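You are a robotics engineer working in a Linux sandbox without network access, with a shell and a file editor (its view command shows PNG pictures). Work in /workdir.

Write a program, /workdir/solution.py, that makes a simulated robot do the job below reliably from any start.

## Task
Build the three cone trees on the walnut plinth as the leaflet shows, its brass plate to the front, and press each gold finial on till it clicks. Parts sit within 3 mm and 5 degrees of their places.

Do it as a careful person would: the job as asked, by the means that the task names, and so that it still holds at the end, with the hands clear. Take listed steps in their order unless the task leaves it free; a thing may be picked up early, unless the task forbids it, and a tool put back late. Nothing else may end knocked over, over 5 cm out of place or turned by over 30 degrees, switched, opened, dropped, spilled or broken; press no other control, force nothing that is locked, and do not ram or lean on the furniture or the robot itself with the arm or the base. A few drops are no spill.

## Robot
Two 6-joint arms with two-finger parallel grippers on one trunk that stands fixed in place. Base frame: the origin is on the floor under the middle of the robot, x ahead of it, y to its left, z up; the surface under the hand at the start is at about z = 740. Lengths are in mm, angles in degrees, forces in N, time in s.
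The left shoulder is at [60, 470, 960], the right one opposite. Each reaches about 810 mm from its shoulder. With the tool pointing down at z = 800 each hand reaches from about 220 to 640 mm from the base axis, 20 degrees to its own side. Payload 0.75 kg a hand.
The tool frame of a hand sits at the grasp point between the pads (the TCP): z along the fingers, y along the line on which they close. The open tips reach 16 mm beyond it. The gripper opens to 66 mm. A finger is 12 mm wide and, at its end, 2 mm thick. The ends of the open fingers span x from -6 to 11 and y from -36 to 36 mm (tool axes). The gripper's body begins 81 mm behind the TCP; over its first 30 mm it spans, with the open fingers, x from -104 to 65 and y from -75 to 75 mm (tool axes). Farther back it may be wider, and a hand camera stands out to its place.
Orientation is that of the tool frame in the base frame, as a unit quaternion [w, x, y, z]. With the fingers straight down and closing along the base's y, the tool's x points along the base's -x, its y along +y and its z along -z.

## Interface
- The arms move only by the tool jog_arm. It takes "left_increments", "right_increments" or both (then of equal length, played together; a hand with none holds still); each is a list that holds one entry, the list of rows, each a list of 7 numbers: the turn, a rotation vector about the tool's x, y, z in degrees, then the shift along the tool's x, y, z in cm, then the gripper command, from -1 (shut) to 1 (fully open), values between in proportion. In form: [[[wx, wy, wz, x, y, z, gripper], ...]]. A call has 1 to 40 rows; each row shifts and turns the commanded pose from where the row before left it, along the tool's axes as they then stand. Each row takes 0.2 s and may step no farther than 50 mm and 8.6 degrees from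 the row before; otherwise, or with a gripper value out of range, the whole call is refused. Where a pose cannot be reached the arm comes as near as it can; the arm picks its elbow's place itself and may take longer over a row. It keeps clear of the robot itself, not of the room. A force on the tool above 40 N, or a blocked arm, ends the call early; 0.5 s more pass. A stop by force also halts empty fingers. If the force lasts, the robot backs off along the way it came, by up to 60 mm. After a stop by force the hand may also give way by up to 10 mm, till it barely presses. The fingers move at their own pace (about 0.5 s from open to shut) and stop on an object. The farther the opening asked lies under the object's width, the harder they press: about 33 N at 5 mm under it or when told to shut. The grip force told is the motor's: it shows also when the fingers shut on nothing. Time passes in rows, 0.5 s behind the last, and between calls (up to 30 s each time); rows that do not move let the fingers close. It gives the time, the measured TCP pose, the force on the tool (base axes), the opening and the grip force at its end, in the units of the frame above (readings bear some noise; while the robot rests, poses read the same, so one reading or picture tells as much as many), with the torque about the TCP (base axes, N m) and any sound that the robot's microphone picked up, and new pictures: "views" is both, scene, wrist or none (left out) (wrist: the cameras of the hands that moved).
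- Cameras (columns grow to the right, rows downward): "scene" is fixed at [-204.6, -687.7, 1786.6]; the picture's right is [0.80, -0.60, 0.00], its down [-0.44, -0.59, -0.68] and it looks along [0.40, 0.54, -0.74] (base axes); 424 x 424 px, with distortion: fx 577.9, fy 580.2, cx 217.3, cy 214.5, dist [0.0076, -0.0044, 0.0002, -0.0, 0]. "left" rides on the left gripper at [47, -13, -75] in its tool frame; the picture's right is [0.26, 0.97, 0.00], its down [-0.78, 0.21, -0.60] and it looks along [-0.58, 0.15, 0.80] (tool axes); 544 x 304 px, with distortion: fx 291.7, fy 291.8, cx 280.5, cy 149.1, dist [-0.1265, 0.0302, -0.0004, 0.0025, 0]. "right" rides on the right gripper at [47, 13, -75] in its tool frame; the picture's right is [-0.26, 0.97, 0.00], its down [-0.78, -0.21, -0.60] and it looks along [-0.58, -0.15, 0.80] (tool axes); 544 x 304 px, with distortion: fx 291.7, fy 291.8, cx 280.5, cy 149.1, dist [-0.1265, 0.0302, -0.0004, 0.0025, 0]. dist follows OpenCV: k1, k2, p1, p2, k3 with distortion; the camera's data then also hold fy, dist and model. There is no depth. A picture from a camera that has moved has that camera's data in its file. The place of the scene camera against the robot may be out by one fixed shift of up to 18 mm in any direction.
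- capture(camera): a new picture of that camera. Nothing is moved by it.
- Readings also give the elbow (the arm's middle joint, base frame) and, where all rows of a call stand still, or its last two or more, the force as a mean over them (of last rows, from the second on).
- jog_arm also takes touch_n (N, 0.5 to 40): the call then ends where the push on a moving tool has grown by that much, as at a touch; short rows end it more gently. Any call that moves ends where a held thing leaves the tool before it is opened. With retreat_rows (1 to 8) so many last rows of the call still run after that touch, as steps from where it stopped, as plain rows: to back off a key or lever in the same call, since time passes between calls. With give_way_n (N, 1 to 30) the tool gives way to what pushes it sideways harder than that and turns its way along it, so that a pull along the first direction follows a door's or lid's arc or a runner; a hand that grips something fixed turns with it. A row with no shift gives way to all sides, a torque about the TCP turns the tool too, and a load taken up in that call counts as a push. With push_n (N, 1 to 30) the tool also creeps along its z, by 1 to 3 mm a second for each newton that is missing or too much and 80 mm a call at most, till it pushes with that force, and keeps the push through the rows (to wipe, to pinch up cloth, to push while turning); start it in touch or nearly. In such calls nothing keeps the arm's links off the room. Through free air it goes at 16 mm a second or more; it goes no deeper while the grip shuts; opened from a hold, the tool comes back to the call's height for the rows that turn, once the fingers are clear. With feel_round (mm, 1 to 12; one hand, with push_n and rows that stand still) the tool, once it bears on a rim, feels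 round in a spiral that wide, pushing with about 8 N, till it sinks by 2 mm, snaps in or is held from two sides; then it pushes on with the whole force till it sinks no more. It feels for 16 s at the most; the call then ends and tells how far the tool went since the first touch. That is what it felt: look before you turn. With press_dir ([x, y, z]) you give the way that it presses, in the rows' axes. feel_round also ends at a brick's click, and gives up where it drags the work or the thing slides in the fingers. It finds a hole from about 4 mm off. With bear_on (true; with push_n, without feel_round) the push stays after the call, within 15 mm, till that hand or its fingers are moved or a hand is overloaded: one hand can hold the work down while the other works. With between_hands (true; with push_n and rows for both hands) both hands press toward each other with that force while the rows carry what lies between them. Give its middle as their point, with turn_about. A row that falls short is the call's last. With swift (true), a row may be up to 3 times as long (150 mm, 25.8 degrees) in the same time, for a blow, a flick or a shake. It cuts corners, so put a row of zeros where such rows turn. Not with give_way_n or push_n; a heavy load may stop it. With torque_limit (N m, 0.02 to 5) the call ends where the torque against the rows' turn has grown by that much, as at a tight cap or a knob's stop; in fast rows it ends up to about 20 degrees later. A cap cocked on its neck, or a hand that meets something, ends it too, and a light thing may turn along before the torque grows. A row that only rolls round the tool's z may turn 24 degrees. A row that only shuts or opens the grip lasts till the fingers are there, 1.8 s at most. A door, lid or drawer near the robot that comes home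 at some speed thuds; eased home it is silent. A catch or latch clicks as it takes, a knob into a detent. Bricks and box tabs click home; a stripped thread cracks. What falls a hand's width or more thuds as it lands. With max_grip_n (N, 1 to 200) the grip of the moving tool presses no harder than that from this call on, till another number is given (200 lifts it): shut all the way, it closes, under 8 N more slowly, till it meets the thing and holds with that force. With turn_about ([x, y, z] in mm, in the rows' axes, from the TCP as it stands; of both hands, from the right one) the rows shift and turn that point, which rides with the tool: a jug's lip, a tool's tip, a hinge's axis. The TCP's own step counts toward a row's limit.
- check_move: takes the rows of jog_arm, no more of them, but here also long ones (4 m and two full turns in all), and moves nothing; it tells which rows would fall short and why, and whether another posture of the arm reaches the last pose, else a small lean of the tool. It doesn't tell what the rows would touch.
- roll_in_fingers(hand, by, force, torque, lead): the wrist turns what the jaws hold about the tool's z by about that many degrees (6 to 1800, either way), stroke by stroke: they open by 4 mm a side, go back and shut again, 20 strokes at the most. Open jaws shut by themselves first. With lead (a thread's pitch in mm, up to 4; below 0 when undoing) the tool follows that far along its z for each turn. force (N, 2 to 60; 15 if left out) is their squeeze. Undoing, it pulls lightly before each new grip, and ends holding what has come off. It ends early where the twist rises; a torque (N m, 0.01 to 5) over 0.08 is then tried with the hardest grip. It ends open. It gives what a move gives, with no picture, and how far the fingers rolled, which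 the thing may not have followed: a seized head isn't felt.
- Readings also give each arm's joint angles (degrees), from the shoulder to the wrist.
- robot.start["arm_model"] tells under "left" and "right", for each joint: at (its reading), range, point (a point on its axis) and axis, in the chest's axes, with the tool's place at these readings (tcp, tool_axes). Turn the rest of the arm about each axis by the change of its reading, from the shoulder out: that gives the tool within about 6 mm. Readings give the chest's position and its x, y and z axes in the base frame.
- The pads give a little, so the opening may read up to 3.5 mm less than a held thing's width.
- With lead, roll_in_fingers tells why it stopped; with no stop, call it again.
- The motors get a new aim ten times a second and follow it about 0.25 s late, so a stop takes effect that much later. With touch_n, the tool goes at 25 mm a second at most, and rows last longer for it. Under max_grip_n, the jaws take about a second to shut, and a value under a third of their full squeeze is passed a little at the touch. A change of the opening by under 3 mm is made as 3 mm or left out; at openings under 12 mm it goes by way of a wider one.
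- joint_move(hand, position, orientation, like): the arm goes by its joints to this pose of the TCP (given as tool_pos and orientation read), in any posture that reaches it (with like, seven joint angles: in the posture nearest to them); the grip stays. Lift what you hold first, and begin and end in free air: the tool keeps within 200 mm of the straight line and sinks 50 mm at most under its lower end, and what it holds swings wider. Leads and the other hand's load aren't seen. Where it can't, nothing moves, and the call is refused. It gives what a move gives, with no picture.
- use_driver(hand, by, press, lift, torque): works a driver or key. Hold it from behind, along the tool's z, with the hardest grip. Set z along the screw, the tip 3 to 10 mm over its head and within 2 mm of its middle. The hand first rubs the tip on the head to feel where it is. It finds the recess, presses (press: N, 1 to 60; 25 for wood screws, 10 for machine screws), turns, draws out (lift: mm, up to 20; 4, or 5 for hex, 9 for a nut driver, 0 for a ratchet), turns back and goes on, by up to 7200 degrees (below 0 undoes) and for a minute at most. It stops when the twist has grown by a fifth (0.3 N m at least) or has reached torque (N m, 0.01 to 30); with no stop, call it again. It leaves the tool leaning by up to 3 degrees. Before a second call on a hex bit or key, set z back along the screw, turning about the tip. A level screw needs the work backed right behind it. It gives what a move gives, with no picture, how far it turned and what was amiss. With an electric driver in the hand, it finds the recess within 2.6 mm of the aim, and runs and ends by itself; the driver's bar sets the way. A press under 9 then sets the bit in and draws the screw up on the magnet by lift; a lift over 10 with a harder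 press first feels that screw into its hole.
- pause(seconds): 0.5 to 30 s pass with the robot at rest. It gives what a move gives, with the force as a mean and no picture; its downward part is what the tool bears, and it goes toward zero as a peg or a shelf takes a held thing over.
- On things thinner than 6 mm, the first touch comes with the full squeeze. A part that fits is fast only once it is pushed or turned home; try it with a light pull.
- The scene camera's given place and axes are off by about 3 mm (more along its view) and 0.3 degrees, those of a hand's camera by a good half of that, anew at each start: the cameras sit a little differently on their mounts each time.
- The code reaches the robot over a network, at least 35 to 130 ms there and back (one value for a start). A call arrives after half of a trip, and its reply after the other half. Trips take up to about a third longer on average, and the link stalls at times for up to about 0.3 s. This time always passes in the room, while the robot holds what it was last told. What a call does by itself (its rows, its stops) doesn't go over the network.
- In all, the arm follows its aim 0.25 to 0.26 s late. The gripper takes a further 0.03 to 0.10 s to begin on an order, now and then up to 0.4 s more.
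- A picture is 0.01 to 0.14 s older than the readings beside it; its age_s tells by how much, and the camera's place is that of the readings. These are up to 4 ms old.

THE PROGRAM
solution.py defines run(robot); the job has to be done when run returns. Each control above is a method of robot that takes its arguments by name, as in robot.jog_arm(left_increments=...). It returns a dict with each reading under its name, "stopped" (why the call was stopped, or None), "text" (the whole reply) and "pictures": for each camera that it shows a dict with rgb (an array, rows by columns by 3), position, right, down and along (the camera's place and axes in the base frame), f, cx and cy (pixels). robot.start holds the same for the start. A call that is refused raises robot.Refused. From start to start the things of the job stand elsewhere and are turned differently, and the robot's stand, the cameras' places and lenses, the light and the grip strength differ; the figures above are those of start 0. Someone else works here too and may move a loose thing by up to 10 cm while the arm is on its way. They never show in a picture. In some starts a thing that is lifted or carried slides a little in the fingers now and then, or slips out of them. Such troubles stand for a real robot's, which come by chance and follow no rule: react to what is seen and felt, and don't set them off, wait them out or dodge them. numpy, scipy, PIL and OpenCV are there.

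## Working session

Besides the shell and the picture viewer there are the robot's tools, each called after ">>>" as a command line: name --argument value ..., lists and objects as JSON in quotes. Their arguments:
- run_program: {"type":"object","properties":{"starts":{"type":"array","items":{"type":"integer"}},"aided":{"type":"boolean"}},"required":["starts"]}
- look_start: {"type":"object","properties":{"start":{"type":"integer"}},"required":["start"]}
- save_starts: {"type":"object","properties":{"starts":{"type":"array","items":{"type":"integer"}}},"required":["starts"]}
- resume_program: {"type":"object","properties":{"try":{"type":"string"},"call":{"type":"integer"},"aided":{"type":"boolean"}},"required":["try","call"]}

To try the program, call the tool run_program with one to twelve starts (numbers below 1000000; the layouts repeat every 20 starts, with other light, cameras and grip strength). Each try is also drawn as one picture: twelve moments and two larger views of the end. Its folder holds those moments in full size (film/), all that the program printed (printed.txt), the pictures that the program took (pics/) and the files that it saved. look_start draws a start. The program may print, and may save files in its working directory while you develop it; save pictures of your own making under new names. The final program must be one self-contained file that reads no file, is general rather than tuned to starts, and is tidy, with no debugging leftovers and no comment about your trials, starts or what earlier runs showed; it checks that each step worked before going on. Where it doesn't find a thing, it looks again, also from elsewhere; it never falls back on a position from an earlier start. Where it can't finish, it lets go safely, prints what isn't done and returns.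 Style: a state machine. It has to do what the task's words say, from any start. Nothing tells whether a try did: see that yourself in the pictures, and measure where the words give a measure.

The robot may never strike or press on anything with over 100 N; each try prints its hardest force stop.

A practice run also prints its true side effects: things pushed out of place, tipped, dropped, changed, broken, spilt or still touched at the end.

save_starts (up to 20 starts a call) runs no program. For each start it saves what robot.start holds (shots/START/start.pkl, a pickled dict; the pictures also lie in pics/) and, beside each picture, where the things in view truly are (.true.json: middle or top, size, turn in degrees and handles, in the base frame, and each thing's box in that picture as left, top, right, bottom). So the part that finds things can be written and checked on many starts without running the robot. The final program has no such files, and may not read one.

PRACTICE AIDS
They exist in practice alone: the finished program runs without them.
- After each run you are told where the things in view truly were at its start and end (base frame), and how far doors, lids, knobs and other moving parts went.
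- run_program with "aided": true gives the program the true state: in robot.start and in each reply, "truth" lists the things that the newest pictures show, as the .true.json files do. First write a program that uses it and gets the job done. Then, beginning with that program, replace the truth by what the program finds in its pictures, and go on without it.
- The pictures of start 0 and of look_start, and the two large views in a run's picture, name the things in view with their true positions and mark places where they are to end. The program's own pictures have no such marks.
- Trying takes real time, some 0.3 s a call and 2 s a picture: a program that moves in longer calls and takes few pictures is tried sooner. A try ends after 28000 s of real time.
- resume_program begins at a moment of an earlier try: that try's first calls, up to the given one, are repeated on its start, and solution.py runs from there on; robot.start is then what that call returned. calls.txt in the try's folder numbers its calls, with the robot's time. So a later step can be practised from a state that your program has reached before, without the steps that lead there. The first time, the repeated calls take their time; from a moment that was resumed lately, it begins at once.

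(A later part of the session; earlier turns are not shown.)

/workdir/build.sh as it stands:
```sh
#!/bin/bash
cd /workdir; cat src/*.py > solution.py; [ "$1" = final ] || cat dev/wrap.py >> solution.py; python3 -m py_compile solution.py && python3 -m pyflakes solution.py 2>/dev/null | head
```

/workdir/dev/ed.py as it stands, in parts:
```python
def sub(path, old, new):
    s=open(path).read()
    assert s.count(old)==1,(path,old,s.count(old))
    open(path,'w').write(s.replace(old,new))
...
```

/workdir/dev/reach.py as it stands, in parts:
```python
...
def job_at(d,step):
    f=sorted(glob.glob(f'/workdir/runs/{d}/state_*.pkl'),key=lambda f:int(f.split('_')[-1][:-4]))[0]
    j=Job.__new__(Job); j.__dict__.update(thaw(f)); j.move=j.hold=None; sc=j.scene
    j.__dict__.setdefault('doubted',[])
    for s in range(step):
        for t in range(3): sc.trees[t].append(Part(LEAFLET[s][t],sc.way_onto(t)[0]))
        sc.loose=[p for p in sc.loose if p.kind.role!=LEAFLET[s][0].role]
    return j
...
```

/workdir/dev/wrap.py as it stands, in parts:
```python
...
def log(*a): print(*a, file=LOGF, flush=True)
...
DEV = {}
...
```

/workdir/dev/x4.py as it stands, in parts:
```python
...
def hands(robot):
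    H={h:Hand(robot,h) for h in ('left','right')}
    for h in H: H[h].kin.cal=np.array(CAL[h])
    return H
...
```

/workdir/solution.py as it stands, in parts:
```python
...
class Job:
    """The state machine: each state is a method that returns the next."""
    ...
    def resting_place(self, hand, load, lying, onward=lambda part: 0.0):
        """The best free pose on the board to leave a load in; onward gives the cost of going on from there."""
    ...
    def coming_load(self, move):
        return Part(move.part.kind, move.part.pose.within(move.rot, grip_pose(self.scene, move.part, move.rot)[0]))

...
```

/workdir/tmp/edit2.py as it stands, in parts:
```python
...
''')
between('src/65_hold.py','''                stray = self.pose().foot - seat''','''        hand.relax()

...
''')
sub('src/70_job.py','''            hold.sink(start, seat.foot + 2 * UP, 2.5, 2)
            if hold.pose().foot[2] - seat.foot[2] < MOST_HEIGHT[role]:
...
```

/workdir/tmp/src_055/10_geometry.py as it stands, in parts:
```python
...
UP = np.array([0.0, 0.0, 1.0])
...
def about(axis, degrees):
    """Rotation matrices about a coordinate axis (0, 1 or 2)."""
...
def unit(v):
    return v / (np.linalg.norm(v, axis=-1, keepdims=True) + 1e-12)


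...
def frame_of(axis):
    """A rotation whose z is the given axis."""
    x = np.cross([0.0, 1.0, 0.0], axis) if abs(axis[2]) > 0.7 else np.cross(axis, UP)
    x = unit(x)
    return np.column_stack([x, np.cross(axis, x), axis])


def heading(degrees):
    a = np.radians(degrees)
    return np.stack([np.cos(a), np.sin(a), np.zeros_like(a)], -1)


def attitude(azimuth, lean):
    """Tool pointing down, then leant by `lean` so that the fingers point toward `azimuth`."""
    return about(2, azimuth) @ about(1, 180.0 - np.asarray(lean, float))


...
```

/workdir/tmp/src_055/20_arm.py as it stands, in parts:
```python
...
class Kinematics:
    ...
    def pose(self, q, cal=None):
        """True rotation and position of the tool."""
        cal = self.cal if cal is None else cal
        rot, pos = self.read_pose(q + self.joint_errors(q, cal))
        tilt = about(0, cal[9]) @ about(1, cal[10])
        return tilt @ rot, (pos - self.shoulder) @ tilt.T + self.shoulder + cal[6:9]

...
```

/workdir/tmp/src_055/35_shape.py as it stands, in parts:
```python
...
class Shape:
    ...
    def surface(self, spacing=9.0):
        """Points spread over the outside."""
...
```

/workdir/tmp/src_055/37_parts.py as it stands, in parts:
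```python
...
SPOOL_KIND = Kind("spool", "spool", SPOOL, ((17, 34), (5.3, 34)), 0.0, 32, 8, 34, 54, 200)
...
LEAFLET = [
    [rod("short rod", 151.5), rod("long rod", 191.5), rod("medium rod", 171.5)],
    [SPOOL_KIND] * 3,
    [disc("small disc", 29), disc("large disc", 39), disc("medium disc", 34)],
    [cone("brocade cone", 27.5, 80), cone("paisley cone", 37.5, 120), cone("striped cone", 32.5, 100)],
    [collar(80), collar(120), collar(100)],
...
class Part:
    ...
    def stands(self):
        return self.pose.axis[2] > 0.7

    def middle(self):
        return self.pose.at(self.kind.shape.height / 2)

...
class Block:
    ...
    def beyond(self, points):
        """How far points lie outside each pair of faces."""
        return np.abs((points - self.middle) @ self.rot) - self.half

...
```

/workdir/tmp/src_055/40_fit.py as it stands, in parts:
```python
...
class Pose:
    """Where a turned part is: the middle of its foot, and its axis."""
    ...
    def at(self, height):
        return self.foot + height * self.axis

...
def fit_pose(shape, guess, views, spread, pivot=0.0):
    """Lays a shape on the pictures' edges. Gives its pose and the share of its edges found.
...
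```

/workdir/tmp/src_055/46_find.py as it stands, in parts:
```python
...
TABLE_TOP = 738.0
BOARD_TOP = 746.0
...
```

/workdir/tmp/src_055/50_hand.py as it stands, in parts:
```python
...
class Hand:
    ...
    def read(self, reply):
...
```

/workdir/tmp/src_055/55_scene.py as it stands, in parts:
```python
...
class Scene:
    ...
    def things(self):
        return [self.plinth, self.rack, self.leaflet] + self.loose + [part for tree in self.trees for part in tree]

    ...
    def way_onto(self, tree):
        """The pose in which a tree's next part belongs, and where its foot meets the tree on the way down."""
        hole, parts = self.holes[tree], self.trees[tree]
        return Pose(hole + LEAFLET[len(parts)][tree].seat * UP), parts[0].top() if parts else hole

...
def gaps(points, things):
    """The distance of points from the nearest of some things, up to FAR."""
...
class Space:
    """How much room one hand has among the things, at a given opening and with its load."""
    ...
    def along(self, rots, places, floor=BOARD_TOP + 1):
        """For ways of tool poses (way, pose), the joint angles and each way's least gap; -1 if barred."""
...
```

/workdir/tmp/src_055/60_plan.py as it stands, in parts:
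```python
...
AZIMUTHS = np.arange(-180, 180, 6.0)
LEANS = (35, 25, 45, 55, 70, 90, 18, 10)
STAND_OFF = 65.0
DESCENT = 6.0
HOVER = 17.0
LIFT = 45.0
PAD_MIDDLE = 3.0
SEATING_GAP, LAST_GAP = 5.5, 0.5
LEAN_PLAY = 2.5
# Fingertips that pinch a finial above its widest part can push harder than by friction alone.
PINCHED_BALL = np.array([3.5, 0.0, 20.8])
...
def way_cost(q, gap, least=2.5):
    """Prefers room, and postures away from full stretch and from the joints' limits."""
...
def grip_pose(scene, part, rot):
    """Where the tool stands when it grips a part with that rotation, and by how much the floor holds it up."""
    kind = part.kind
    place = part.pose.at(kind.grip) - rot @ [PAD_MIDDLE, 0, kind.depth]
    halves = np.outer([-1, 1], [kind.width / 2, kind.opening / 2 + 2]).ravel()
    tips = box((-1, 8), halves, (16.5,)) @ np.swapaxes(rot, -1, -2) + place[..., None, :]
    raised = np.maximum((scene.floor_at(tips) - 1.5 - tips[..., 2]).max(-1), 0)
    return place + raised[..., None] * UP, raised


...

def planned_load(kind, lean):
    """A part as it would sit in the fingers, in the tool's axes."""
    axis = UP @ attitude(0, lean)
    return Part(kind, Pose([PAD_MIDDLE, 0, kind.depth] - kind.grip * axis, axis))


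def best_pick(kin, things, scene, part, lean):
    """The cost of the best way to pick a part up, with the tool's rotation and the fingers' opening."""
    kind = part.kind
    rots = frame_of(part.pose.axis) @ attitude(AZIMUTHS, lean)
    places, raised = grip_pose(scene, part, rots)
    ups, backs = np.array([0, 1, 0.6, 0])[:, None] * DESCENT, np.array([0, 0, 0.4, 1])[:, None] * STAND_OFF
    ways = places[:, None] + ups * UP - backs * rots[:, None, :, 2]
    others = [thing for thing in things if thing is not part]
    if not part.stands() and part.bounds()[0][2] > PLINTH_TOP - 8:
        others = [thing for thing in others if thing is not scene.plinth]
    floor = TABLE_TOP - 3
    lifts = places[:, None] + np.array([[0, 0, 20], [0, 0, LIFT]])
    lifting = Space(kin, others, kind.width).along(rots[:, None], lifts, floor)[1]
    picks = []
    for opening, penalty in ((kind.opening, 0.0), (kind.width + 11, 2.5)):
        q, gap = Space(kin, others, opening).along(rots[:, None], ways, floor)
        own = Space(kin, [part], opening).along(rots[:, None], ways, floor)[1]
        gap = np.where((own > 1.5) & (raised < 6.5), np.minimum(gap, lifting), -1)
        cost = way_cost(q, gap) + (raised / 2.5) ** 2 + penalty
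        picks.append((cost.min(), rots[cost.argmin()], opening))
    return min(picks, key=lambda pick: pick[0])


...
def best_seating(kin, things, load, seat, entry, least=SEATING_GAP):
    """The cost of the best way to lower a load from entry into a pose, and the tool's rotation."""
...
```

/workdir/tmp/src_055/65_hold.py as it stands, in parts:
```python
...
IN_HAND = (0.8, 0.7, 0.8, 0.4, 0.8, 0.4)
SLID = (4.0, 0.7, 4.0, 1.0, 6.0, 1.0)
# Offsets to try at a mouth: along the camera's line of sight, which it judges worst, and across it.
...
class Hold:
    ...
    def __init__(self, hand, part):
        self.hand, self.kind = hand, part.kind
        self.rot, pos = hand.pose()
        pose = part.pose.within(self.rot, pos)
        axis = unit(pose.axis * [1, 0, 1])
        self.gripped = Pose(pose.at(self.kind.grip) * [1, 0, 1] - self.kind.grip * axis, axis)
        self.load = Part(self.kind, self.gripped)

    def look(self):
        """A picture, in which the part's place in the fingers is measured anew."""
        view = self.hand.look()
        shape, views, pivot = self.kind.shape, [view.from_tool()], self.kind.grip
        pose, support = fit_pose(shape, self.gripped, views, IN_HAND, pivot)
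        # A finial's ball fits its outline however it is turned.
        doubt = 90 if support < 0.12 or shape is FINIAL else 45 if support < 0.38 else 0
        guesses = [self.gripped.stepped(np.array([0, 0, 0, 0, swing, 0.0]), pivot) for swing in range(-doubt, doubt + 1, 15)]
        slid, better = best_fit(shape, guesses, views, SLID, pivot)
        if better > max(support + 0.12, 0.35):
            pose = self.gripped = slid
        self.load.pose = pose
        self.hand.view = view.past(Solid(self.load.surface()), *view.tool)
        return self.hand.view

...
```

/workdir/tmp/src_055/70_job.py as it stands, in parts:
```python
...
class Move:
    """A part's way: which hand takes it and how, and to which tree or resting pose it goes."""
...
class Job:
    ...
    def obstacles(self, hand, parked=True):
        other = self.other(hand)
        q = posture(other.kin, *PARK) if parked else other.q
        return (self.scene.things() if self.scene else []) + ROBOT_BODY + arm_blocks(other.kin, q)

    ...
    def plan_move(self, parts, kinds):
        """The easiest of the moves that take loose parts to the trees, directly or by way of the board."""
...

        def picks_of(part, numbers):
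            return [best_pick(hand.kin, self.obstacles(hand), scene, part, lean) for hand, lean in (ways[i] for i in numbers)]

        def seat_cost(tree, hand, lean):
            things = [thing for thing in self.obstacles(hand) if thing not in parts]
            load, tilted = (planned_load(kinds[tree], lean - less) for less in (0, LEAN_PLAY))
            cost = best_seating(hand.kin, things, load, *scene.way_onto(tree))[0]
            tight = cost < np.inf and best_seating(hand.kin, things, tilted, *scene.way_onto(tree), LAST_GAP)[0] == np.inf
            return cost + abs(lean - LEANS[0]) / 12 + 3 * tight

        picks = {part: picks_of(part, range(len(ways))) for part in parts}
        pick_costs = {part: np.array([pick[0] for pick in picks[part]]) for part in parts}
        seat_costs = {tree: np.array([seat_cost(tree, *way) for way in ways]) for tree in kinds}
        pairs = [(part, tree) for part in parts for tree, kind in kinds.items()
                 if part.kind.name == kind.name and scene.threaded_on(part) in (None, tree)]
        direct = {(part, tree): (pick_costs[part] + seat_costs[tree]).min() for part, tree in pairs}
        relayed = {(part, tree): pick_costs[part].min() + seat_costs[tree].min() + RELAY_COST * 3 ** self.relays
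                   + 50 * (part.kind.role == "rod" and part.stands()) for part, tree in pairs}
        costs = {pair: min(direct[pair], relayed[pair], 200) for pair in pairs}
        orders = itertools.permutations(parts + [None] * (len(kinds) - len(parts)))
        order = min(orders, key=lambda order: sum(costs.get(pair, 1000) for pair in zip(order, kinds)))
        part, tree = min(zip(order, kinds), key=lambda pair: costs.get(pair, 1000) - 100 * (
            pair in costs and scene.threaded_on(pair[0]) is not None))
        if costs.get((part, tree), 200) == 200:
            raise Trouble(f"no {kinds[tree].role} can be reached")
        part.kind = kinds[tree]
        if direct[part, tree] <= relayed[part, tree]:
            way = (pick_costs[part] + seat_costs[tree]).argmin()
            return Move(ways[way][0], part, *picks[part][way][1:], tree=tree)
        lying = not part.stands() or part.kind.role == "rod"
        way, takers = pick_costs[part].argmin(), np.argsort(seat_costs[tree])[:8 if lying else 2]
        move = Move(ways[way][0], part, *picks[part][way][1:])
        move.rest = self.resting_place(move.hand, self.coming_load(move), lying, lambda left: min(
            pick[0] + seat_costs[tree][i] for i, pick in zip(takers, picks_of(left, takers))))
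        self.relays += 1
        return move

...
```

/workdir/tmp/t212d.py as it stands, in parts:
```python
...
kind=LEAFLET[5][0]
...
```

View /workdir/tmp/a.png

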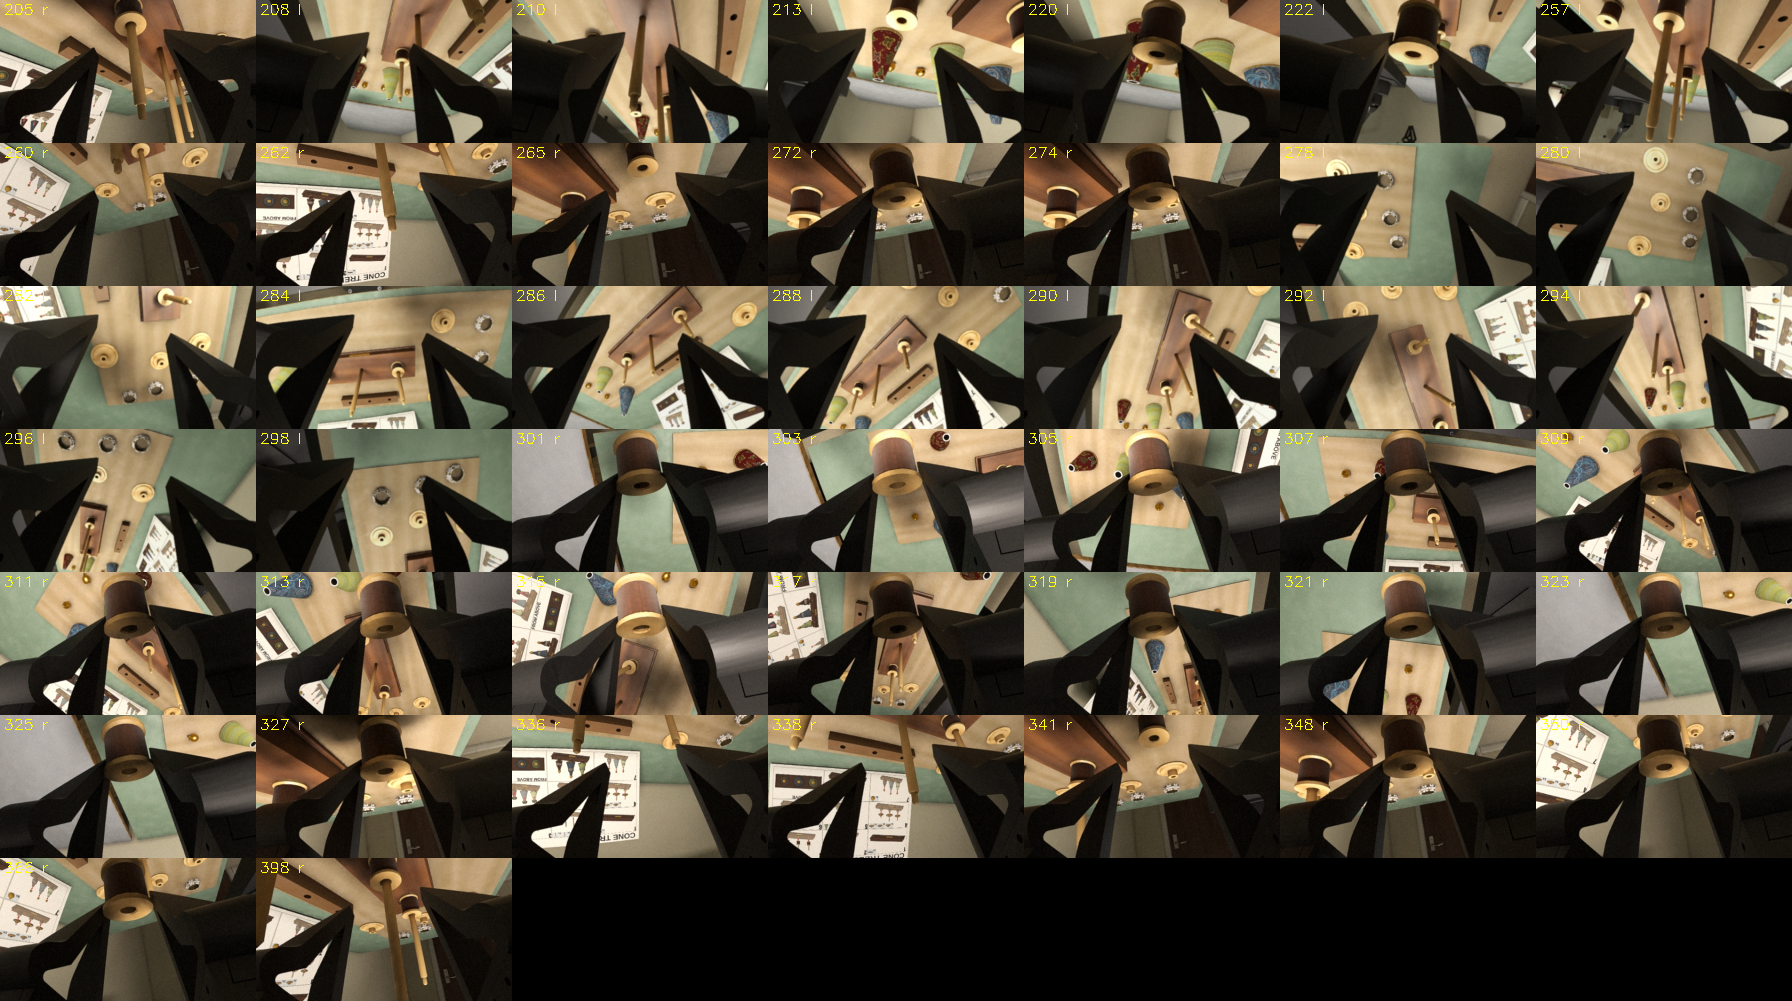

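```bash
cd /workdir && cat > tmp/t.py <<'E'
import sys; sys.argv=sys.argv[:1]
exec(open('/workdir/dev/reach.py').read())
j=job_at('047_start124',1); sc=j.scene
for t in (0,2): sc.trees[t].append(Part(SPOOL_KIND,sc.way_onto(t)[0]))
sc.loose=[p for p in sc.loose if p.kind.role!='spool']
h=j.hands[1]
print('lean  ', ' '.join('dz%+d'%d for d in (-6,-3,0,3,6)), '|', ' '.join('dx%+d'%d for d in (-4,-2,2,4)))
for lean in (29,31,32,33,34,35,36,38,40,42,45,48,55):
    out=[]
    for off in [(0,0,d) for d in (-6,-3,0,3,6)]+[(d,0,0) for d in (-4,-2,2,4)]:
        l=planned_load(SPOOL_KIND,lean); l.pose=Pose(l.pose.foot+off,l.pose.axis)
        out.append('%5.1f'%best_seating(h.kin,j.obstacles(h),l,*sc.way_onto(1),LAST_GAP)[0])
    print(lean,' '.join(out))
E
python3 tmp/t.py; grep -h -A14 "== .* spool" runs/05[45]*/log.txt | grep -E "==|  grip" | sed -e 's/\[[^]]*\] tilt/ tilt/' -e 's/ q \[.*//' | paste - - | cut -c1-150 | head -50
```

```text
lean   dz-6 dz-3 dz+0 dz+3 dz+6 | dx-4 dx-2 dx+2 dx+4
29   inf   inf   inf   3.1   2.0   inf   inf   7.0   inf
31   inf   inf   4.6   2.4   0.9   inf   inf   3.5   4.5
32   inf   inf   4.6   2.1   0.7   inf   inf   3.6   2.7
33   inf   inf   4.5   2.2   0.5   inf   4.7   3.5   2.8
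34   inf   inf   3.6   1.5   0.6   inf   3.7   3.0   2.6
35   inf   inf   3.0   1.4   0.8   5.4   3.9   2.5   2.2
36   inf   inf   3.4   1.6   0.8   4.6   3.9   2.6   1.9
38   inf   5.2   2.8   1.4   1.0   4.0   3.5   2.4   1.8
40   inf   4.5   2.5   1.4   1.4   2.7   2.6   2.0   1.7
42   5.1   3.0   1.8   1.7   1.7   2.2   1.8   1.8   1.8
45   3.2   2.4   2.0   2.0   2.0   2.3   2.1   2.0   2.0
48   3.0   2.4   2.3   2.3   2.3   2.3   2.4   2.3   2.3
55   3.0   3.0   3.0   3.0   3.0   3.0   3.0   3.0   3.0
   == right spool  tilt 0 -> 2 None lean 35	   grip [2.6 0.  7.5] lean 35.2 open 31.9 y off -0.5
   == right spool  tilt 0 -> 0 None lean 25	   grip [3.4 0.  7.1] lean 24.8 open 31.7 y off 0.2
   == left spool  tilt 0 -> 1 None lean 35	   grip [3.  0.  7.8] lean 35.3 open 32.2 y off -0.5
   == right spool  tilt 0 -> 2 None lean 35	   grip [2.2 0.  7.1] lean 34.8 open 31.6 y off -0.2
   == right spool  tilt 0 -> 0 None lean 25	   grip [3.2 0.  7.8] lean 25.0 open 32.4 y off -1.4
   == right spool  tilt 0 -> 1 None lean 45	   grip [3.6 0.  7.8] lean 45.1 open 31.9 y off -0.1
   == right spool  tilt 0 -> 0 None lean 25	   grip [2.8 0.  7.3] lean 24.9 open 32.4 y off 0.0
   == right spool  tilt 1 -> 2 None lean 35	   grip [2.8 0.  7.4] lean 35.2 open 31.7 y off 0.6
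   == left spool  tilt 0 -> None (array([496.3, 129.2, 746. ]), array([0., 0., 1.])) lean 10	   grip [3.4 0.  6.9] lean 9.9 open 32.2 y off -0.9
   == left spool  tilt 0 -> 1 None lean 35	   grip [2.9 0.  7.3] lean 34.8 open 32.4 y off -1.4
   == left spool  tilt 0 -> 0 None lean 25	   grip [4.3 0.  7.1] lean 25.2 open 32.0 y off -0.5
   == left spool  tilt 0 -> 1 None lean 35	   grip [3.5 0.  7.3] lean 35.1 open 32.4 y off 0.7
   == left spool  tilt 0 -> 2 None lean 35	   grip [3.6 0.  7.3] lean 35.1 open 32.4 y off -0.5
   == left spool  tilt 0 -> 1 None lean 35	   grip [2.  0.  7.7] lean 35.3 open 32.0 y off -0.1
   == left spool  tilt 0 -> 2 None lean 35	   == right spool  tilt 0 -> 0 None lean 35
   grip [3.2 0.  6.1] lean 35.6 open 32.0 y off 0.9	   == left spool  tilt 0 -> 2 None lean 35
   grip [3.2 0.  7.4] lean 35.2 open 31.7 y off -0.1	   == right spool  tilt 0 -> 0 None lean 25
   grip [2.4 0.  7.9] lean 25.1 open 31.7 y off -0.4	   == left spool  tilt 0 -> 2 None lean 35
   grip [4.4 0.  9. ] lean 35.2 open 31.7 y off -0.3	   == right spool  tilt 0 -> 1 None lean 35
   grip [3.4 0.  7.6] lean 35.2 open 32.6 y off -0.5	   == right spool  tilt 0 -> 0 None lean 25
   grip [1.5 0.  7.1] lean 25.3 open 32.4 y off 0.0	   == right spool  tilt 0 -> 2 None lean 35
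   grip [2.6 0.  6.8] lean 35.0 open 31.9 y off 2.1	   == left spool  tilt 0 -> None (array([496.3, 129.2, 746. ]), array([0., 0., 1.])) lean 18
   grip [-13.7   0.   -8.5] lean 15.7 open 0.0 y off -0.3	   == left spool  tilt 0 -> 1 None lean 35
   grip [2.8 0.  8.2] lean 35.1 open 32.1 y off -0.1	   == right spool  tilt 0 -> 0 None lean 25
   grip [5.6 0.  8.1] lean 25.2 open 32.4 y off 0.1	   == right spool  tilt 0 -> 1 None lean 35
   grip [2.2 0.  7.8] lean 34.8 open 31.8 y off -0.9	   == left spool  tilt 0 -> 2 None lean 35
   grip [2.  0.  6.6] lean 34.7 open 31.5 y off -0.1	   == right spool  tilt 0 -> 2 None lean 35
   grip [4.1 0.  9.1] lean 35.1 open 32.1 y off 0.8	   == right spool  tilt 0 -> 1 None lean 35
   == right spool  tilt 0 -> 0 None lean 25	   grip [2.8 0.  7.8] lean 25.1 open 32.3 y off 0.2
   == right spool  tilt 0 -> 1 None lean 35	   grip [3.8 0.  6.8] lean 35.4 open 32.1 y off 0.1
   == right spool  tilt 0 -> 0 None lean 25	   grip [5.3 0.  7.7] lean 25.8 open 32.2 y off 0.2
   == left spool  tilt 0 -> 2 None lean 35	   grip [2.5 0.  7.3] lean 34.8 open 31.5 y off 0.2
   == right spool  tilt 0 -> 1 None lean 35	   grip [4.  0.  8.1] lean 34.7 open 32.5 y off -1.2
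   == left spool  tilt 0 -> 2 None lean 35	   grip [4.6 0.  7.8] lean 35.1 open 32.4 y off 1.2
   == right spool  tilt 0 -> 0 None lean 25	   grip [2.3 0.  6.8] lean 25.4 open 32.0 y off -0.3
   == left spool  tilt 0 -> 1 None lean 35	   grip [3.3 0.  8.5] lean 35.1 open 32.0 y off -0.5
   == right spool  tilt 0 -> 0 None lean 25	   grip [4.2 0.  8. ] lean 25.0 open 32.5 y off 0.1
   == right spool  tilt 0 -> 1 None lean 35	   grip [2.9 0.  7.8] lean 34.8 open 31.7 y off 0.8
   == left spool  tilt 0 -> 2 None lean 35	   grip [1.2 0.  6.3] lean 35.2 open 31.8 y off 0.5
   == right spool  tilt 0 -> 2 None lean 35	   grip [4.6 0.  8. ] lean 34.9 open 32.3 y off -0.3
   == left spool  tilt 0 -> 1 None lean 45	   grip [2.4 0.  7.8] lean 44.7 open 32.1 y off 0.1
   == right spool  tilt 0 -> 0 None lean 25	   grip [3.8 0.  7.8] lean 25.3 open 32.3 y off 0.2
   == left spool  tilt 0 -> 2 None lean 35	   grip [4.5 0.  7.5] lean 35.0 open 31.8 y off 1.1
   == left spool  tilt 0 -> 0 None lean 45	   grip [3.7 0.  8.7] lean 44.9 open 31.4 y off -1.1
   == left spool  tilt 0 -> 1 None lean 35	   grip [3.2 0.  8.1] lean 35.2 open 32.6 y off 1.5
   == left spool  tilt 0 -> 0 None lean 25	   grip [3.6 0.  8.1] lean 25.5 open 32.3 y off -0.6
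   == left spool  tilt 0 -> 2 None lean 35	   grip [1.7 0.  8.4] lean 35.1 open 32.0 y off 1.3
   == right spool  tilt 0 -> 1 None lean 35	   grip [3.3 0.  7.8] lean 34.7 open 32.3 y off 0.8
   == left spool  tilt 13 -> 2 None lean 35	   grip [4.3 0.  7.4] lean 35.8 open 32.0 y off 0.8
   == left spool  tilt 17 -> 1 None lean 45	   grip [3.9 0.  7.7] lean 45.1 open 32.2 y off -0.1
```

```bash
cd /workdir && cat > tmp/t.py <<'E'
import sys; A=sys.argv[1:]; sys.argv=sys.argv[:1]
exec(open('/workdir/dev/reach.py').read())
def pick(kin, things, scene, part, lean, slant=0, least=2.5, extra=11, up=0):
    kind = part.kind
    rots = frame_of(part.pose.axis) @ about(2,AZIMUTHS) @ about(0,slant) @ attitude(0, lean)
    places, raised = grip_pose(scene, part, rots); places=places+up*UP
    ups, backs = np.array([0, 1, 0.6, 0])[:, None] * DESCENT, np.array([0, 0, 0.4, 1])[:, None] * STAND_OFF
    ways = places[:, None] + ups * UP - backs * rots[:, None, :, 2]
    others = [thing for thing in things if thing is not part]
    floor = TABLE_TOP - 3
    lifts = places[:, None] + np.array([[0, 0, 20], [0, 0, LIFT]])
    lifting = Space(kin, others, kind.width).along(rots[:, None], lifts, floor)[1]
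    opening=kind.width+extra
    q, gap = Space(kin, others, opening).along(rots[:, None], ways, floor)
    own = Space(kin, [part], opening).along(rots[:, None], ways, floor)[1]
    gap = np.where((own > 1.5) & (raised < 6.5), np.minimum(gap, lifting), -1)
    return gap.max()
d,step=A[0],int(A[1]); j=job_at(d,step); sc=j.scene; kind=LEAFLET[step][1]
sc.loose=[p for p in sc.loose if p.kind.role!=kind.role]
ys=sc.holes[1][1]+np.arange(-60,61,15)
for x in sc.rack.middle[0]+np.array([36,-34,-40,-48,-56,-66]):
    row=[]
    for y in ys:
        p=Part(kind,Pose(np.array([x,y,BOARD_TOP])))
        f=lambda **k:max(pick(h.kin,j.obstacles(h),sc,p,lean,**k) for lean in (10,18,25,35,45) for h in j.hands)
        g=f()
        row.append('%-16s'%('.' if g>=2.5 else '%.0f|%.0f,%.0f,%.0f|%.0f'%(g,*[max(f(slant=s),f(slant=-s)) for s in (7,14,21)],f(up=3.5))))
    print('%4.0f'%x,*row,flush=True)
E
(python3 tmp/t.py 047_start126 1 > tmp/r1.txt &) ; python3 tmp/t.py 051_start123 1; cat tmp/r1.txt
```

```text
 630 .                .                .                -1|-1,-1,-1|-1   -1|-1,-1,-1|-1   -1|-1,-1,-1|-1   -1|-1,-1,-1|-1   -1|-1,-1,-1|-1   1|4,7,9|4       
 560 .                2|9,11,13|2      1|6,11,13|3      0|0,6,11|1       0|0,6,6|1        0|0,0,6|1        0|2,6,11|1       2|7,11,11|2      .               
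 554 .                .                1|2,17,18|4      2|3,4,13|3       2|0,1,6|2        2|1,3,2|2        1|2,4,11|3       2|2,13,16|4      1|14,7,12|5     
 546 .                .                .                .                .                0|3,6,14|0       .                .                .               
 538 .                .                .                0|6,7,17|4       .                0|2,3,10|0       .                .                .               
 528 .                0|10,11,8|2      0|0,11,11|2      0|0,0,11|2       0|0,0,3|2        0|0,0,5|0        0|0,0,8|2        0|0,11,3|2       0|10,4,3|2      
 584 .                .                .                .                .                .                .                .                .               
 514 .                .                .                .                0|5,8,13|2       1|9,11,12|4      .                .                .               
 508 .                .                .                .                .                .                .                .                .               
 500 .                .                .                .                .                .                .                .                .               
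 492 .                .                .                .                .                .                .                .                .               
 482 .                .                .                .                0|7,10,12|2      0|10,12,13|2     .                .                .               
```

```bash
cd /workdir && cat src/40_fit.py; sed -n 1,45p src/35_shape.py
```

```text
# ----------------------------------------------------------------------------- fitting edges

class Pose:
    """Where a turned part is: the middle of its foot, and its axis."""

    def __init__(self, foot, axis=UP):
        self.foot = np.array(foot, float)
        self.axis = unit(np.array(axis, float))

    def at(self, height):
        return self.foot + height * self.axis

    def moved(self, rot, pos):
        return Pose(rot @ self.foot + pos, rot @ self.axis)

    def within(self, rot, pos):
        return Pose((self.foot - pos) @ rot, self.axis @ rot)

    def stepped(self, step, pivot):
        """Shifted by step[:3] and turned by step[3:] (degrees) about the point at that height."""
        axis = turn(step[3:]) @ self.axis
        return Pose(self.at(pivot) + step[:3] - pivot * axis, axis)


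class Trace:
    """The picture's edges across the curves of a model."""

    def __init__(self, view, points, tangents, pivot, axis, window):
        uv = view.project(points)
        along = unit(view.project(points + 0.05 * tangents) - uv)
        across = along[:, ::-1] * [1, -1]
        shift = np.stack([((view.project(points + 0.05 * e) - uv) * across).sum(1) for e in np.eye(3)], 1) / 0.05
        self.jacobian = np.hstack([shift, np.radians(np.cross(points - pivot, shift))])
        self.swelling = (unit(np.cross(axis, np.cross(points - pivot, axis))) * shift).sum(1, keepdims=True)
        self.offsets = np.arange(-np.ceil(window), np.ceil(window) + 0.1, 0.5)
        reach = np.arange(-np.ceil(window) - 1, np.ceil(window) + 1.1, 0.5)
        line = uv[:, None] + reach[:, None] * across[:, None]
        before, on, after = (sample(view.light, line + k * along[:, None]) for k in (-1.0, 0.0, 1.0))
        mean = (before + on + after) / 3
        slope = np.linalg.norm(mean[:, 2:] - mean[:, :-2], axis=-1)
        aslant = np.linalg.norm(after - before, axis=-1)[:, 1:-1] / 2
        contrast = np.maximum(slope - 1.3 * aslant, 0)[:, 1:-1] / sample(view.level, line[:, 2:-2])
        self.strength = contrast ** 2 / (contrast ** 2 + 0.15 ** 2)
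        low, mid, high = slope[:, :-2], slope[:, 1:-1], slope[:, 2:]
        self.peaks = np.where((mid >= low) & (mid > high), self.strength, 0.0)
        self.peak_at = self.offsets + np.clip(0.25 * (high - low) / np.maximum(2 * mid - low - high, 1e-6), -0.3, 0.3)

    def scores(self, steps):
        """Summed edge strength for each trial step of the model."""
        index = np.rint((steps @ self.jacobian.T - self.offsets[0]) * 2).astype(int)
        padded = np.pad(self.strength, ((0, 0), (1, 1)))
        return padded[np.arange(len(padded)), np.clip(index + 1, 0, padded.shape[1] - 1)].sum(1)

    def pulls(self, step, sigma):
        """For each point the likeliest edge's offset, and its weight."""
        likely = self.peaks * np.exp(-0.5 * ((self.peak_at - (self.jacobian @ step[:6])[:, None]) / sigma) ** 2)
        rows, best = np.arange(len(likely)), likely.argmax(1)
        return self.peak_at[rows, best], likely[rows, best]


def visible_edges(view, shape, pose, spacing_px=2.5):
    """The shape's edge points and tangents in the room that the view should show."""
    frame = frame_of(pose.axis)
    distance = np.linalg.norm(pose.at(shape.height / 2) - view.eye)
    points, tangents = shape.edges((view.eye - pose.foot) @ frame, spacing_px * distance / view.focal[0])
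    points, tangents = points @ frame.T + pose.foot, tangents @ frame.T
    keep = view.sees(points)
    return points[keep], tangents[keep]


def traces_of(shape, pose, views, pivot, spread):
    """A trace for each view that shows the shape, as wide as the spread calls for."""
    traces = []
    for view in views:
        middle = pose.at(shape.height / 2)
        scale = view.focal[0] / np.linalg.norm(middle - view.eye)
        if view.inside(view.project(middle), -scale * max(shape.radius, shape.height / 2)):
            points, tangents = visible_edges(view, shape, pose)
            play = spread[:3].max() + np.radians(spread[3:].max()) * max(shape.radius, shape.height - pivot, pivot)
            if len(points) >= 8:
                traces.append(Trace(view, points, tangents, pose.at(pivot), pose.axis, min(3 + 2.5 * play * scale, 80)))
    return traces


def fit_pose(shape, guess, views, spread, pivot=0.0):
    """Lays a shape on the pictures' edges. Gives its pose and the share of its edges found.

    spread is how far the guess may be off: three shifts, and three turns about the point at
    the pivot's height. Edges may all show a little outside or inside the shape."""
    spread = np.array(spread, float) + 1e-3
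    traces = traces_of(shape, guess, views, pivot, spread)
    count = sum(len(trace.jacobian) for trace in traces)
    if count < 20:
        return guess, 0.0
    noise = np.random.default_rng(0).normal(size=(1200, 6)) * spread
    best = np.zeros((1, 6))
    for width in (1.2, 0.4, 0.15, 0.06):
        steps = np.vstack([best, np.resize(best, noise.shape) + width * noise])
        scores = sum(trace.scores(steps) for trace in traces) / count - 0.006 * ((steps / spread) ** 2).sum(1)
        best = steps[np.argsort(-scores)[:12]]
    total, firmness = best[0], np.append(spread, 0.15) ** -2
    for sigmas in ((2.0, 1.4, 1.0), (1.0, 0.8, 0.8)):
        traces = traces_of(shape, guess.stepped(total, pivot), views, pivot, np.zeros(6))
        if not traces:
            return guess, 0.0
        jacobian, step = np.vstack([np.hstack([trace.jacobian, trace.swelling]) for trace in traces]), np.zeros(7)
        for sigma in sigmas:
            offsets, weights = np.hstack([trace.pulls(step, sigma) for trace in traces])
            weighed = jacobian.T * weights
            step = np.linalg.solve(weighed @ jacobian + np.diag(firmness), weighed @ offsets - firmness * [*total, 0])
        total = total + step[:6]
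    return guess.stepped(total, pivot), float(weights.mean())


def best_fit(shape, guesses, views, spread, pivot):
    return max((fit_pose(shape, guess, views, spread, pivot) for guess in guesses), key=lambda fit: fit[1])


# ----------------------------------------------------------------------------- turned shapes

FAR = 30.0


class Shape:
    """A part turned about its z axis. The profile (radius, height) runs anticlockwise.

    Its smooth corners show only as outlines, its ragged ones give no edge to go by."""

    GRID = 0.25

    def __init__(self, profile, smooth=(), ragged=()):
        self.profile = np.array(profile, float)
        self.smooth, self.ragged = set(smooth), set(ragged)
        self.radius, self.height = self.profile.max(0)
        step = np.roll(self.profile, -1, 0) - self.profile
        self.normals = unit(np.column_stack([step[:, 1], -step[:, 0]]))
        cells = np.ceil(np.array([self.radius, self.height]) / self.GRID).astype(int) + 5
        mask = np.zeros(cells[::-1], np.uint8)
        cv2.fillPoly(mask, [np.round(self.profile / self.GRID + [0, 2]).astype(np.int32)], 1)
        self.filled = cv2.erode(mask, np.ones((3, 3), np.uint8)) > 0
        self.outline = self.profile[1:-1]
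        solid = np.vstack([[0, 0], self.outline, [0, self.height]])
        mask = np.ones((2 * int(self.height + 2 * FAR), 2 * int(self.radius + FAR)), np.uint8)
        cv2.fillPoly(mask, [np.round(2 * (solid + [0, FAR])).astype(np.int32)], 0)
        self.gaps = cv2.distanceTransform(mask, cv2.DIST_L2, 5) / 2

    def distance(self, radius, height):
        """How far points lie outside the shape with its bore filled in, up to FAR."""
        rows, cols = self.gaps.shape
        return self.gaps[np.clip(2 * (height + FAR) + 0.5, 0, rows - 1).astype(int),
                         np.minimum(2 * radius + 0.5, cols - 1).astype(int)]

    def surface(self, spacing=9.0):
        """Points spread over the outside."""
        points = []
        for (r, z), (r2, z2) in zip(self.outline, np.vstack([self.outline[1:], [0, self.height]])):
            for t in np.arange(0, 1, spacing / max(np.hypot(r2 - r, z2 - z), spacing)):
                radius = r + t * (r2 - r)
                around = heading(np.linspace(0, 360, int(7 * radius / spacing) + 3, endpoint=False))
                points.append(radius * around + (z + t * (z2 - z)) * UP)
        return np.vstack(points + [self.height * UP])
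```

```bash
cd /workdir && cat > tmp/e.py <<'E'
exec(open('/workdir/dev/ed.py').read())
P='src/60_plan.py'
sub(P,'''LEANS = (35, 25, 45, 55, 70, 90, 18, 10)
''','''LEANS = (35, 25, 45, 55, 70, 90, 18, 10)
# Sideways tilts of the hand, for fetching a part out of a tight spot.
SLANTS = (-24, -16, -9, 9, 16, 24)
''')
sub(P,'LEAN_PLAY = 2.5\n','LEAN_PLAY, DEPTH_PLAY = 2.5, 2.5\n')
sub(P,'''    place = part.pose.at(kind.grip) - rot @ [PAD_MIDDLE, 0, kind.depth]
''','''    deeper = kind.width / 2 * np.abs(rot[..., 1] @ part.pose.axis)
    place = part.pose.at(kind.grip - deeper[..., None]) - rot @ [PAD_MIDDLE, 0, kind.depth]
''')
sub(P,'''def planned_load(kind, lean):
    """A part as it would sit in the fingers, in the tool's axes."""
    axis = UP @ attitude(0, lean)
    return Part(kind, Pose([PAD_MIDDLE, 0, kind.depth] - kind.grip * axis, axis))
''','''def planned_load(kind, lean, amiss):
    """A part as it would sit in the fingers, in the tool's axes: as planned, or a little amiss."""
    axis = UP @ attitude(0, lean - amiss * LEAN_PLAY)
    return Part(kind, Pose([PAD_MIDDLE, 0, kind.depth - amiss * DEPTH_PLAY] - kind.grip * axis, axis))
''')
sub(P,'def best_pick(kin, things, scene, part, lean):','def best_pick(kin, things, scene, part, lean, slants=(0,)):')
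sub(P,'''    rots = frame_of(part.pose.axis) @ attitude(AZIMUTHS, lean)
''','''    azimuths, slants = (grid.ravel() for grid in np.meshgrid(AZIMUTHS, slants))
    rots = frame_of(part.pose.axis) @ about(2, azimuths) @ about(0, slants) @ attitude(0, lean)
''')
sub(P,'cost = way_cost(q, gap) + (raised / 2.5) ** 2 + penalty','cost = way_cost(q, gap) + (raised / 2.5) ** 2 + (slants / 10) ** 2 + penalty')
H='src/65_hold.py'
sub(H,'''SLID = (4.0''','''ASLANT = (2.0, 1.5, 3.0, 8.0, 2.0, 4.0)
SLID = (4.0''')
sub(H,'''        axis = unit(pose.axis * [1, 0, 1])
        self.gripped = Pose(pose.at(self.kind.grip) * [1, 0, 1] - self.kind.grip * axis, axis)
''','''        # The pads square a part up, but one that is taken aslant may jam on the way.
        self.spread, squared = (ASLANT, [1, 0.5, 1]) if abs(pose.axis[1]) > 0.12 else (IN_HAND, [1, 0, 1])
        axis = unit(pose.axis * squared)
        self.gripped = Pose(pose.at(self.kind.grip) * squared - self.kind.grip * axis, axis)
''')
sub(H,'fit_pose(shape, self.gripped, views, IN_HAND, pivot)','fit_pose(shape, self.gripped, views, self.spread, pivot)')
J='src/70_job.py'
sub(J,'''        def picks_of(part, numbers):
            return [best_pick(hand.kin, self.obstacles(hand), scene, part, lean) for hand, lean in (ways[i] for i in numbers)]
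''','''        def picks_of(part, numbers=range(len(ways)), slants=(0,)):
            return [best_pick(hand.kin, self.obstacles(hand), scene, part, lean, slants)
                    for hand, lean in (ways[i] for i in numbers)]
''')
sub(J,'''            load, tilted = (planned_load(kinds[tree], lean - less) for less in (0, LEAN_PLAY))
''','''            load, tilted = (planned_load(kinds[tree], lean, amiss) for amiss in (False, True))
''')
sub(J,'''        picks = {part: picks_of(part, range(len(ways))) for part in parts}
        pick_costs = {part: np.array([pick[0] for pick in picks[part]]) for part in parts}
''','''        picks = {part: picks_of(part) for part in parts}
        pick_costs = {part: np.array([pick[0] for pick in picks[part]]) for part in parts}
        fetches = {part: picks[part] if pick_costs[part].min() < np.inf else picks_of(part, slants=SLANTS) for part in parts}
        fetch_costs = {part: np.array([pick[0] for pick in fetches[part]]) for part in parts}
''')
sub(J,'relayed = {(part, tree): pick_costs[part].min() +','relayed = {(part, tree): fetch_costs[part].min() +')
sub(J,'''        way, takers = pick_costs[part].argmin(), np.argsort(seat_costs[tree])[:8 if lying else 2]
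        move = Move(ways[way][0], part, *picks[part][way][1:])
''','''        way, takers = fetch_costs[part].argmin(), np.argsort(seat_costs[tree])[:8 if lying else 2]
        move = Move(ways[way][0], part, *fetches[part][way][1:])
''')
E
python3 tmp/e.py && cat > dev/moved.py <<'E'
# Monte Carlo: a part is moved by up to 100 mm; can a move still be planned?
import sys; A=sys.argv[1:]; sys.argv=sys.argv[:1]
exec(open('/workdir/dev/reach.py').read())
rng=np.random.default_rng(1)
for d in A:
    for step in range(1,6):
        j=job_at(d,step); sc=j.scene; role=LEAFLET[step][0].role
        mine=[p for p in sc.loose if p.kind.role==role]; sc.loose=[p for p in sc.loose if p not in mine]; n=0
        for p0 in mine:
            for k in range(25):
                p=Part(p0.kind,Pose(p0.pose.foot+rng.uniform(40,100)*heading(rng.uniform(0,360)),p0.pose.axis))
                if gaps(p.surface(),sc.things()).min()<3 or sc.board.beyond(p.middle())[:2].max()>-10: continue
                n+=1
                ok=lambda sl:any(best_pick(h.kin,j.obstacles(h),sc,p,lean,sl)[0]<np.inf for lean in LEANS for h in j.hands)
                if not ok((0,)):
                    sc.loose.append(p); t=next(t for t in range(3) if LEAFLET[step][t].name==p.kind.name); j.relays=0
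                    try:
                        m=j.plan_move([p],{t:LEAFLET[step][t]}); r='slant %.0f rest %s'%(np.degrees(np.arcsin(m.rot[:,1]@p.pose.axis)),m.rest.foot.round())
                    except Trouble as e: r='TROUBLE %s'%e
                    sc.loose.remove(p)
                    print(d[-3:],p.kind.name,p.pose.foot.round(),(p.pose.foot-sc.holes[1])[:2].round(),'stands' if p.stands() else 'lies',r,flush=True)
        print('N',role,n,flush=True)
E
source tmp/layouts.sh; (python3 dev/moved.py $A > tmp/r1.txt 2>&1 &); time python3 dev/moved.py $B > tmp/r2.txt 2>&1; sleep 10; cat tmp/r1.txt tmp/r2.txt | grep -v "^N"; cat tmp/r1.txt tmp/r2.txt | awk '/^N/{s[$2]+=$3} END{for(k in s) print k,s[k]}'
```

```text
120 spool [174.  59. 746.] [-179.   67.] stands TROUBLE no spool can be reached
120 medium disc [179. 184. 746.] [-174.  193.] stands TROUBLE no disc can be reached
120 brocade cone [ 185. -282.  746.] [-168. -273.] stands TROUBLE no cone can be reached
120 brocade cone [ 180. -294.  746.] [-172. -285.] stands TROUBLE no cone can be reached
120 brocade cone [ 180. -287.  746.] [-173. -279.] stands TROUBLE no cone can be reached
120 brocade cone [ 172. -282.  746.] [-181. -273.] stands TROUBLE no cone can be reached
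120 collar [202. 406. 746.] [-150.  415.] stands slant -9 rest [234.  36. 746.]
120 collar [186. 400. 746.] [-166.  409.] stands slant -9 rest [209.  40. 746.]
120 collar [216. 420. 746.] [-137.  428.] stands slant 9 rest [239.  -8. 746.]
120 finial [ 183. -431.  746.] [-170. -422.] stands TROUBLE no finial can be reached
120 finial [ 181. -342.  746.] [-172. -333.] stands TROUBLE no finial can be reached
125 brocade cone [ 182. -266.  745.] [-174. -308.] stands TROUBLE no cone can be reached
125 collar [217. 439. 746.] [-139.  397.] stands slant -9 rest [500. 211. 746.]
125 collar [196. 405. 746.] [-161.  362.] stands slant -9 rest [493. 245. 746.]
125 collar [207. 422. 746.] [-149.  380.] stands slant -9 rest [505. 263. 746.]
125 collar [219. 460. 746.] [-137.  417.] stands slant 9 rest [472. 193. 746.]
125 collar [184. 434. 746.] [-173.  392.] stands TROUBLE no collar can be reached
125 finial [ 181. -284.  746.] [-175. -327.] stands TROUBLE no finial can be reached
126 spool [485.  12. 746.] [73. 17.] stands slant -9 rest [265. 119. 746.]
127 collar [201. 435. 746.] [-161.  344.] stands slant -9 rest [227. -62. 746.]
127 collar [200. 429. 746.] [-162.  337.] stands slant -9 rest [499. 295. 746.]
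127 collar [191. 437. 746.] [-171.  345.] stands slant -9 rest [231. -75. 746.]
127 collar [191. 415. 746.] [-171.  323.] stands slant -9 rest [ 301. -158.  746.]
127 collar [190. 431. 746.] [-172.  339.] stands slant -9 rest [ 281. -130.  746.]
128 brocade cone [ 176. -296.  745.] [-178. -282.] stands TROUBLE no cone can be reached
128 brocade cone [ 180. -201.  745.] [-174. -187.] stands TROUBLE no cone can be reached
128 finial [ 183. -400.  746.] [-171. -386.] stands TROUBLE no finial can be reached
128 finial [ 173. -415.  746.] [-181. -402.] stands TROUBLE no finial can be reached
128 finial [ 185. -385.  746.] [-168. -371.] stands slant 9 rest [ 465. -161.  746.]
130 collar [226. 474. 746.] [-177.  432.] stands slant 9 rest [355. 256. 749.]
111 medium disc [178. 350. 746.] [-181.  259.] stands TROUBLE no disc can be reached
111 medium disc [208. 419. 746.] [-151.  329.] stands TROUBLE no disc can be reached
111 medium disc [187. 411. 746.] [-173.  320.] stands TROUBLE no disc can be reached
111 brocade cone [ 179. -131.  746.] [-181. -221.] stands TROUBLE no cone can be reached
111 collar [207. 503. 746.] [-152.  413.] stands slant 9 rest [502. 259. 746.]
111 collar [198. 459. 746.] [-161.  369.] stands slant -9 rest [495. 293. 746.]
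132 spool [183. -85. 746.] [-168.  -76.] stands TROUBLE no spool can be reached
132 spool [177. 101. 746.] [-174.  110.] stands TROUBLE no spool can be reached
132 spool [184. 103. 746.] [-167.  111.] stands TROUBLE no spool can be reached
132 brocade cone [ 185. -264.  746.] [-167. -256.] stands TROUBLE no cone can be reached
132 brocade cone [ 180. -255.  746.] [-171. -246.] stands TROUBLE no cone can be reached
132 brocade cone [ 182. -286.  746.] [-169. -277.] stands TROUBLE no cone can be reached
132 collar [193. 420. 746.] [-159.  428.] stands slant -9 rest [237.  86. 750.]
132 collar [194. 430. 746.] [-157.  439.] stands slant -9 rest [207.  40. 746.]
132 collar [193. 395. 746.] [-159.  404.] stands slant -9 rest [204.  10. 746.]
132 finial [ 203. -393.  746.] [-148. -385.] stands slant 9 rest [ 473. -143.  746.]
113 spool [184.  15. 746.] [-169.  -26.] stands TROUBLE no spool can be reached
113 spool [177.  95. 746.] [-176.   55.] stands TROUBLE no spool can be reached
113 spool [175.  93. 746.] [-177.   53.] stands TROUBLE no spool can be reached
113 spool [173.  66. 746.] [-179.   25.] stands TROUBLE no spool can be reached
113 brocade cone [ 179. -143.  746.] [-173. -183.] stands TROUBLE no cone can be reached
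114 spool [183. 133. 746.] [-174.  141.] stands TROUBLE no spool can be reached
114 spool [185. 132. 746.] [-172.  140.] stands TROUBLE no spool can be reached
114 spool [186.  73. 746.] [-171.   81.] stands TROUBLE no spool can be reached
114 medium disc [184. 215. 746.] [-173.  223.] stands TROUBLE no disc can be reached
114 medium disc [176. 171. 746.] [-181.  179.] stands TROUBLE no disc can be reached
114 medium disc [183. 292. 746.] [-174.  300.] stands TROUBLE no disc can be reached
114 medium disc [177. 309. 746.] [-180.  317.] stands TROUBLE no disc can be reached
114 collar [192. 417. 746.] [-165.  425.] stands slant -9 rest [229. -85. 746.]
114 collar [189. 376. 746.] [-168.  384.] stands slant -9 rest [229.  74. 746.]
114 collar [196. 345. 746.] [-161.  353.] stands slant -9 rest [210.  10. 746.]
114 finial [ 182. -353.  746.] [-175. -345.] stands TROUBLE no finial can be reached
114 finial [ 182. -409.  746.] [-175. -401.] stands TROUBLE no finial can be reached
114 finial [ 198. -441.  746.] [-159. -433.] stands slant 9 rest [ 479. -143.  746.]
114 finial [ 200. -447.  746.] [-157. -439.] stands slant 9 rest [ 492. -201.  746.]
116 spool [178.  18. 746.] [-178.  -23.] stands TROUBLE no spool can be reached
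116 spool [182.  31. 746.] [-174.  -10.] stands TROUBLE no spool can be reached
116 spool [177. -68. 746.] [-179. -109.] stands TROUBLE no spool can be reached
116 spool [178. -19. 746.] [-178.  -60.] stands TROUBLE no spool can be reached
116 spool [182. 184. 746.] [-174.  143.] stands TROUBLE no spool can be reached
116 medium disc [182. 307. 746.] [-174.  266.] stands TROUBLE no disc can be reached
116 finial [ 177. -305.  746.] [-179. -346.] stands TROUBLE no finial can be reached
117 spool [182.  85. 746.] [-173.   97.] stands TROUBLE no spool can be reached
117 spool [181. -96. 746.] [-174.  -84.] stands TROUBLE no spool can be reached
117 medium disc [183. 249. 747.] [-172.  261.] stands TROUBLE no disc can be reached
117 brocade cone [ 176. -258.  745.] [-179. -246.] stands TROUBLE no cone can be reached
117 brocade cone [ 178. -258.  745.] [-177. -246.] stands TROUBLE no cone can be reached
117 brocade cone [ 182. -230.  745.] [-173. -218.] stands TROUBLE no cone can be reached
117 collar [210. 404. 746.] [-145.  416.] stands slant -9 rest [237.  33. 746.]
117 collar [209. 398. 746.] [-146.  411.] stands slant -9 rest [236.  73. 746.]
finial 1355
spool 718
cone 1184
disc 1084
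collar 1009
real	7m17.689s
user	7m37.882s
sys	0m18.819s
```

```bash
cd /workdir && cat > dev/expY.py <<'E'


# ===== experiment: slanted relays of all kinds of parts
_choose = Job.choose
def choose(self):
    if 'todo' not in DEV:
        normal = any(p.kind.role == 'spool' and np.linalg.norm(p.pose.foot[:2] - self.scene.holes[1][:2] - [100, -46]) < 8 for p in self.scene.loose)
        DEV['todo'] = None if normal else [('spool', 9), ('spool', 16), ('spool', 24), ('disc', 9), ('disc', 16), ('cone', 9), ('cone', 24), ('collar', 9), ('finial', 9), ('finial', 16), ('spool', 16)]
    if DEV['todo'] is None:
        return _choose(self) if self.scene.step() < 2 else self.finish
    while DEV['todo']:
        role, slant = DEV['todo'].pop(0)
        parts = [p for p in self.scene.loose if p.kind.role == role and p.stands()]
        if not parts: continue
        part = parts[0]
        ways = list(itertools.product(self.hands, (18, 25, 35)))
        picks = [best_pick(h.kin, self.obstacles(h), self.scene, part, lean, (slant, -slant)) for h, lean in ways]
        i = np.argmin([p[0] for p in picks])
        if picks[i][0] == np.inf: log('   NO WAY', role, slant); continue
        m = self.move = Move(ways[i][0], part, *picks[i][1:])
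        m.rest = self.resting_place(m.hand, self.coming_load(m), False)
        log('   == SLANT', role, slant, m.hand.name, 'lean', ways[i][1], part.pose.foot, '->', m.rest.foot)
        return self.approach
    return self.finish
Job.choose = choose
E
./build.sh; cat dev/expY.py >> solution.py
```

```text
(no output)
```

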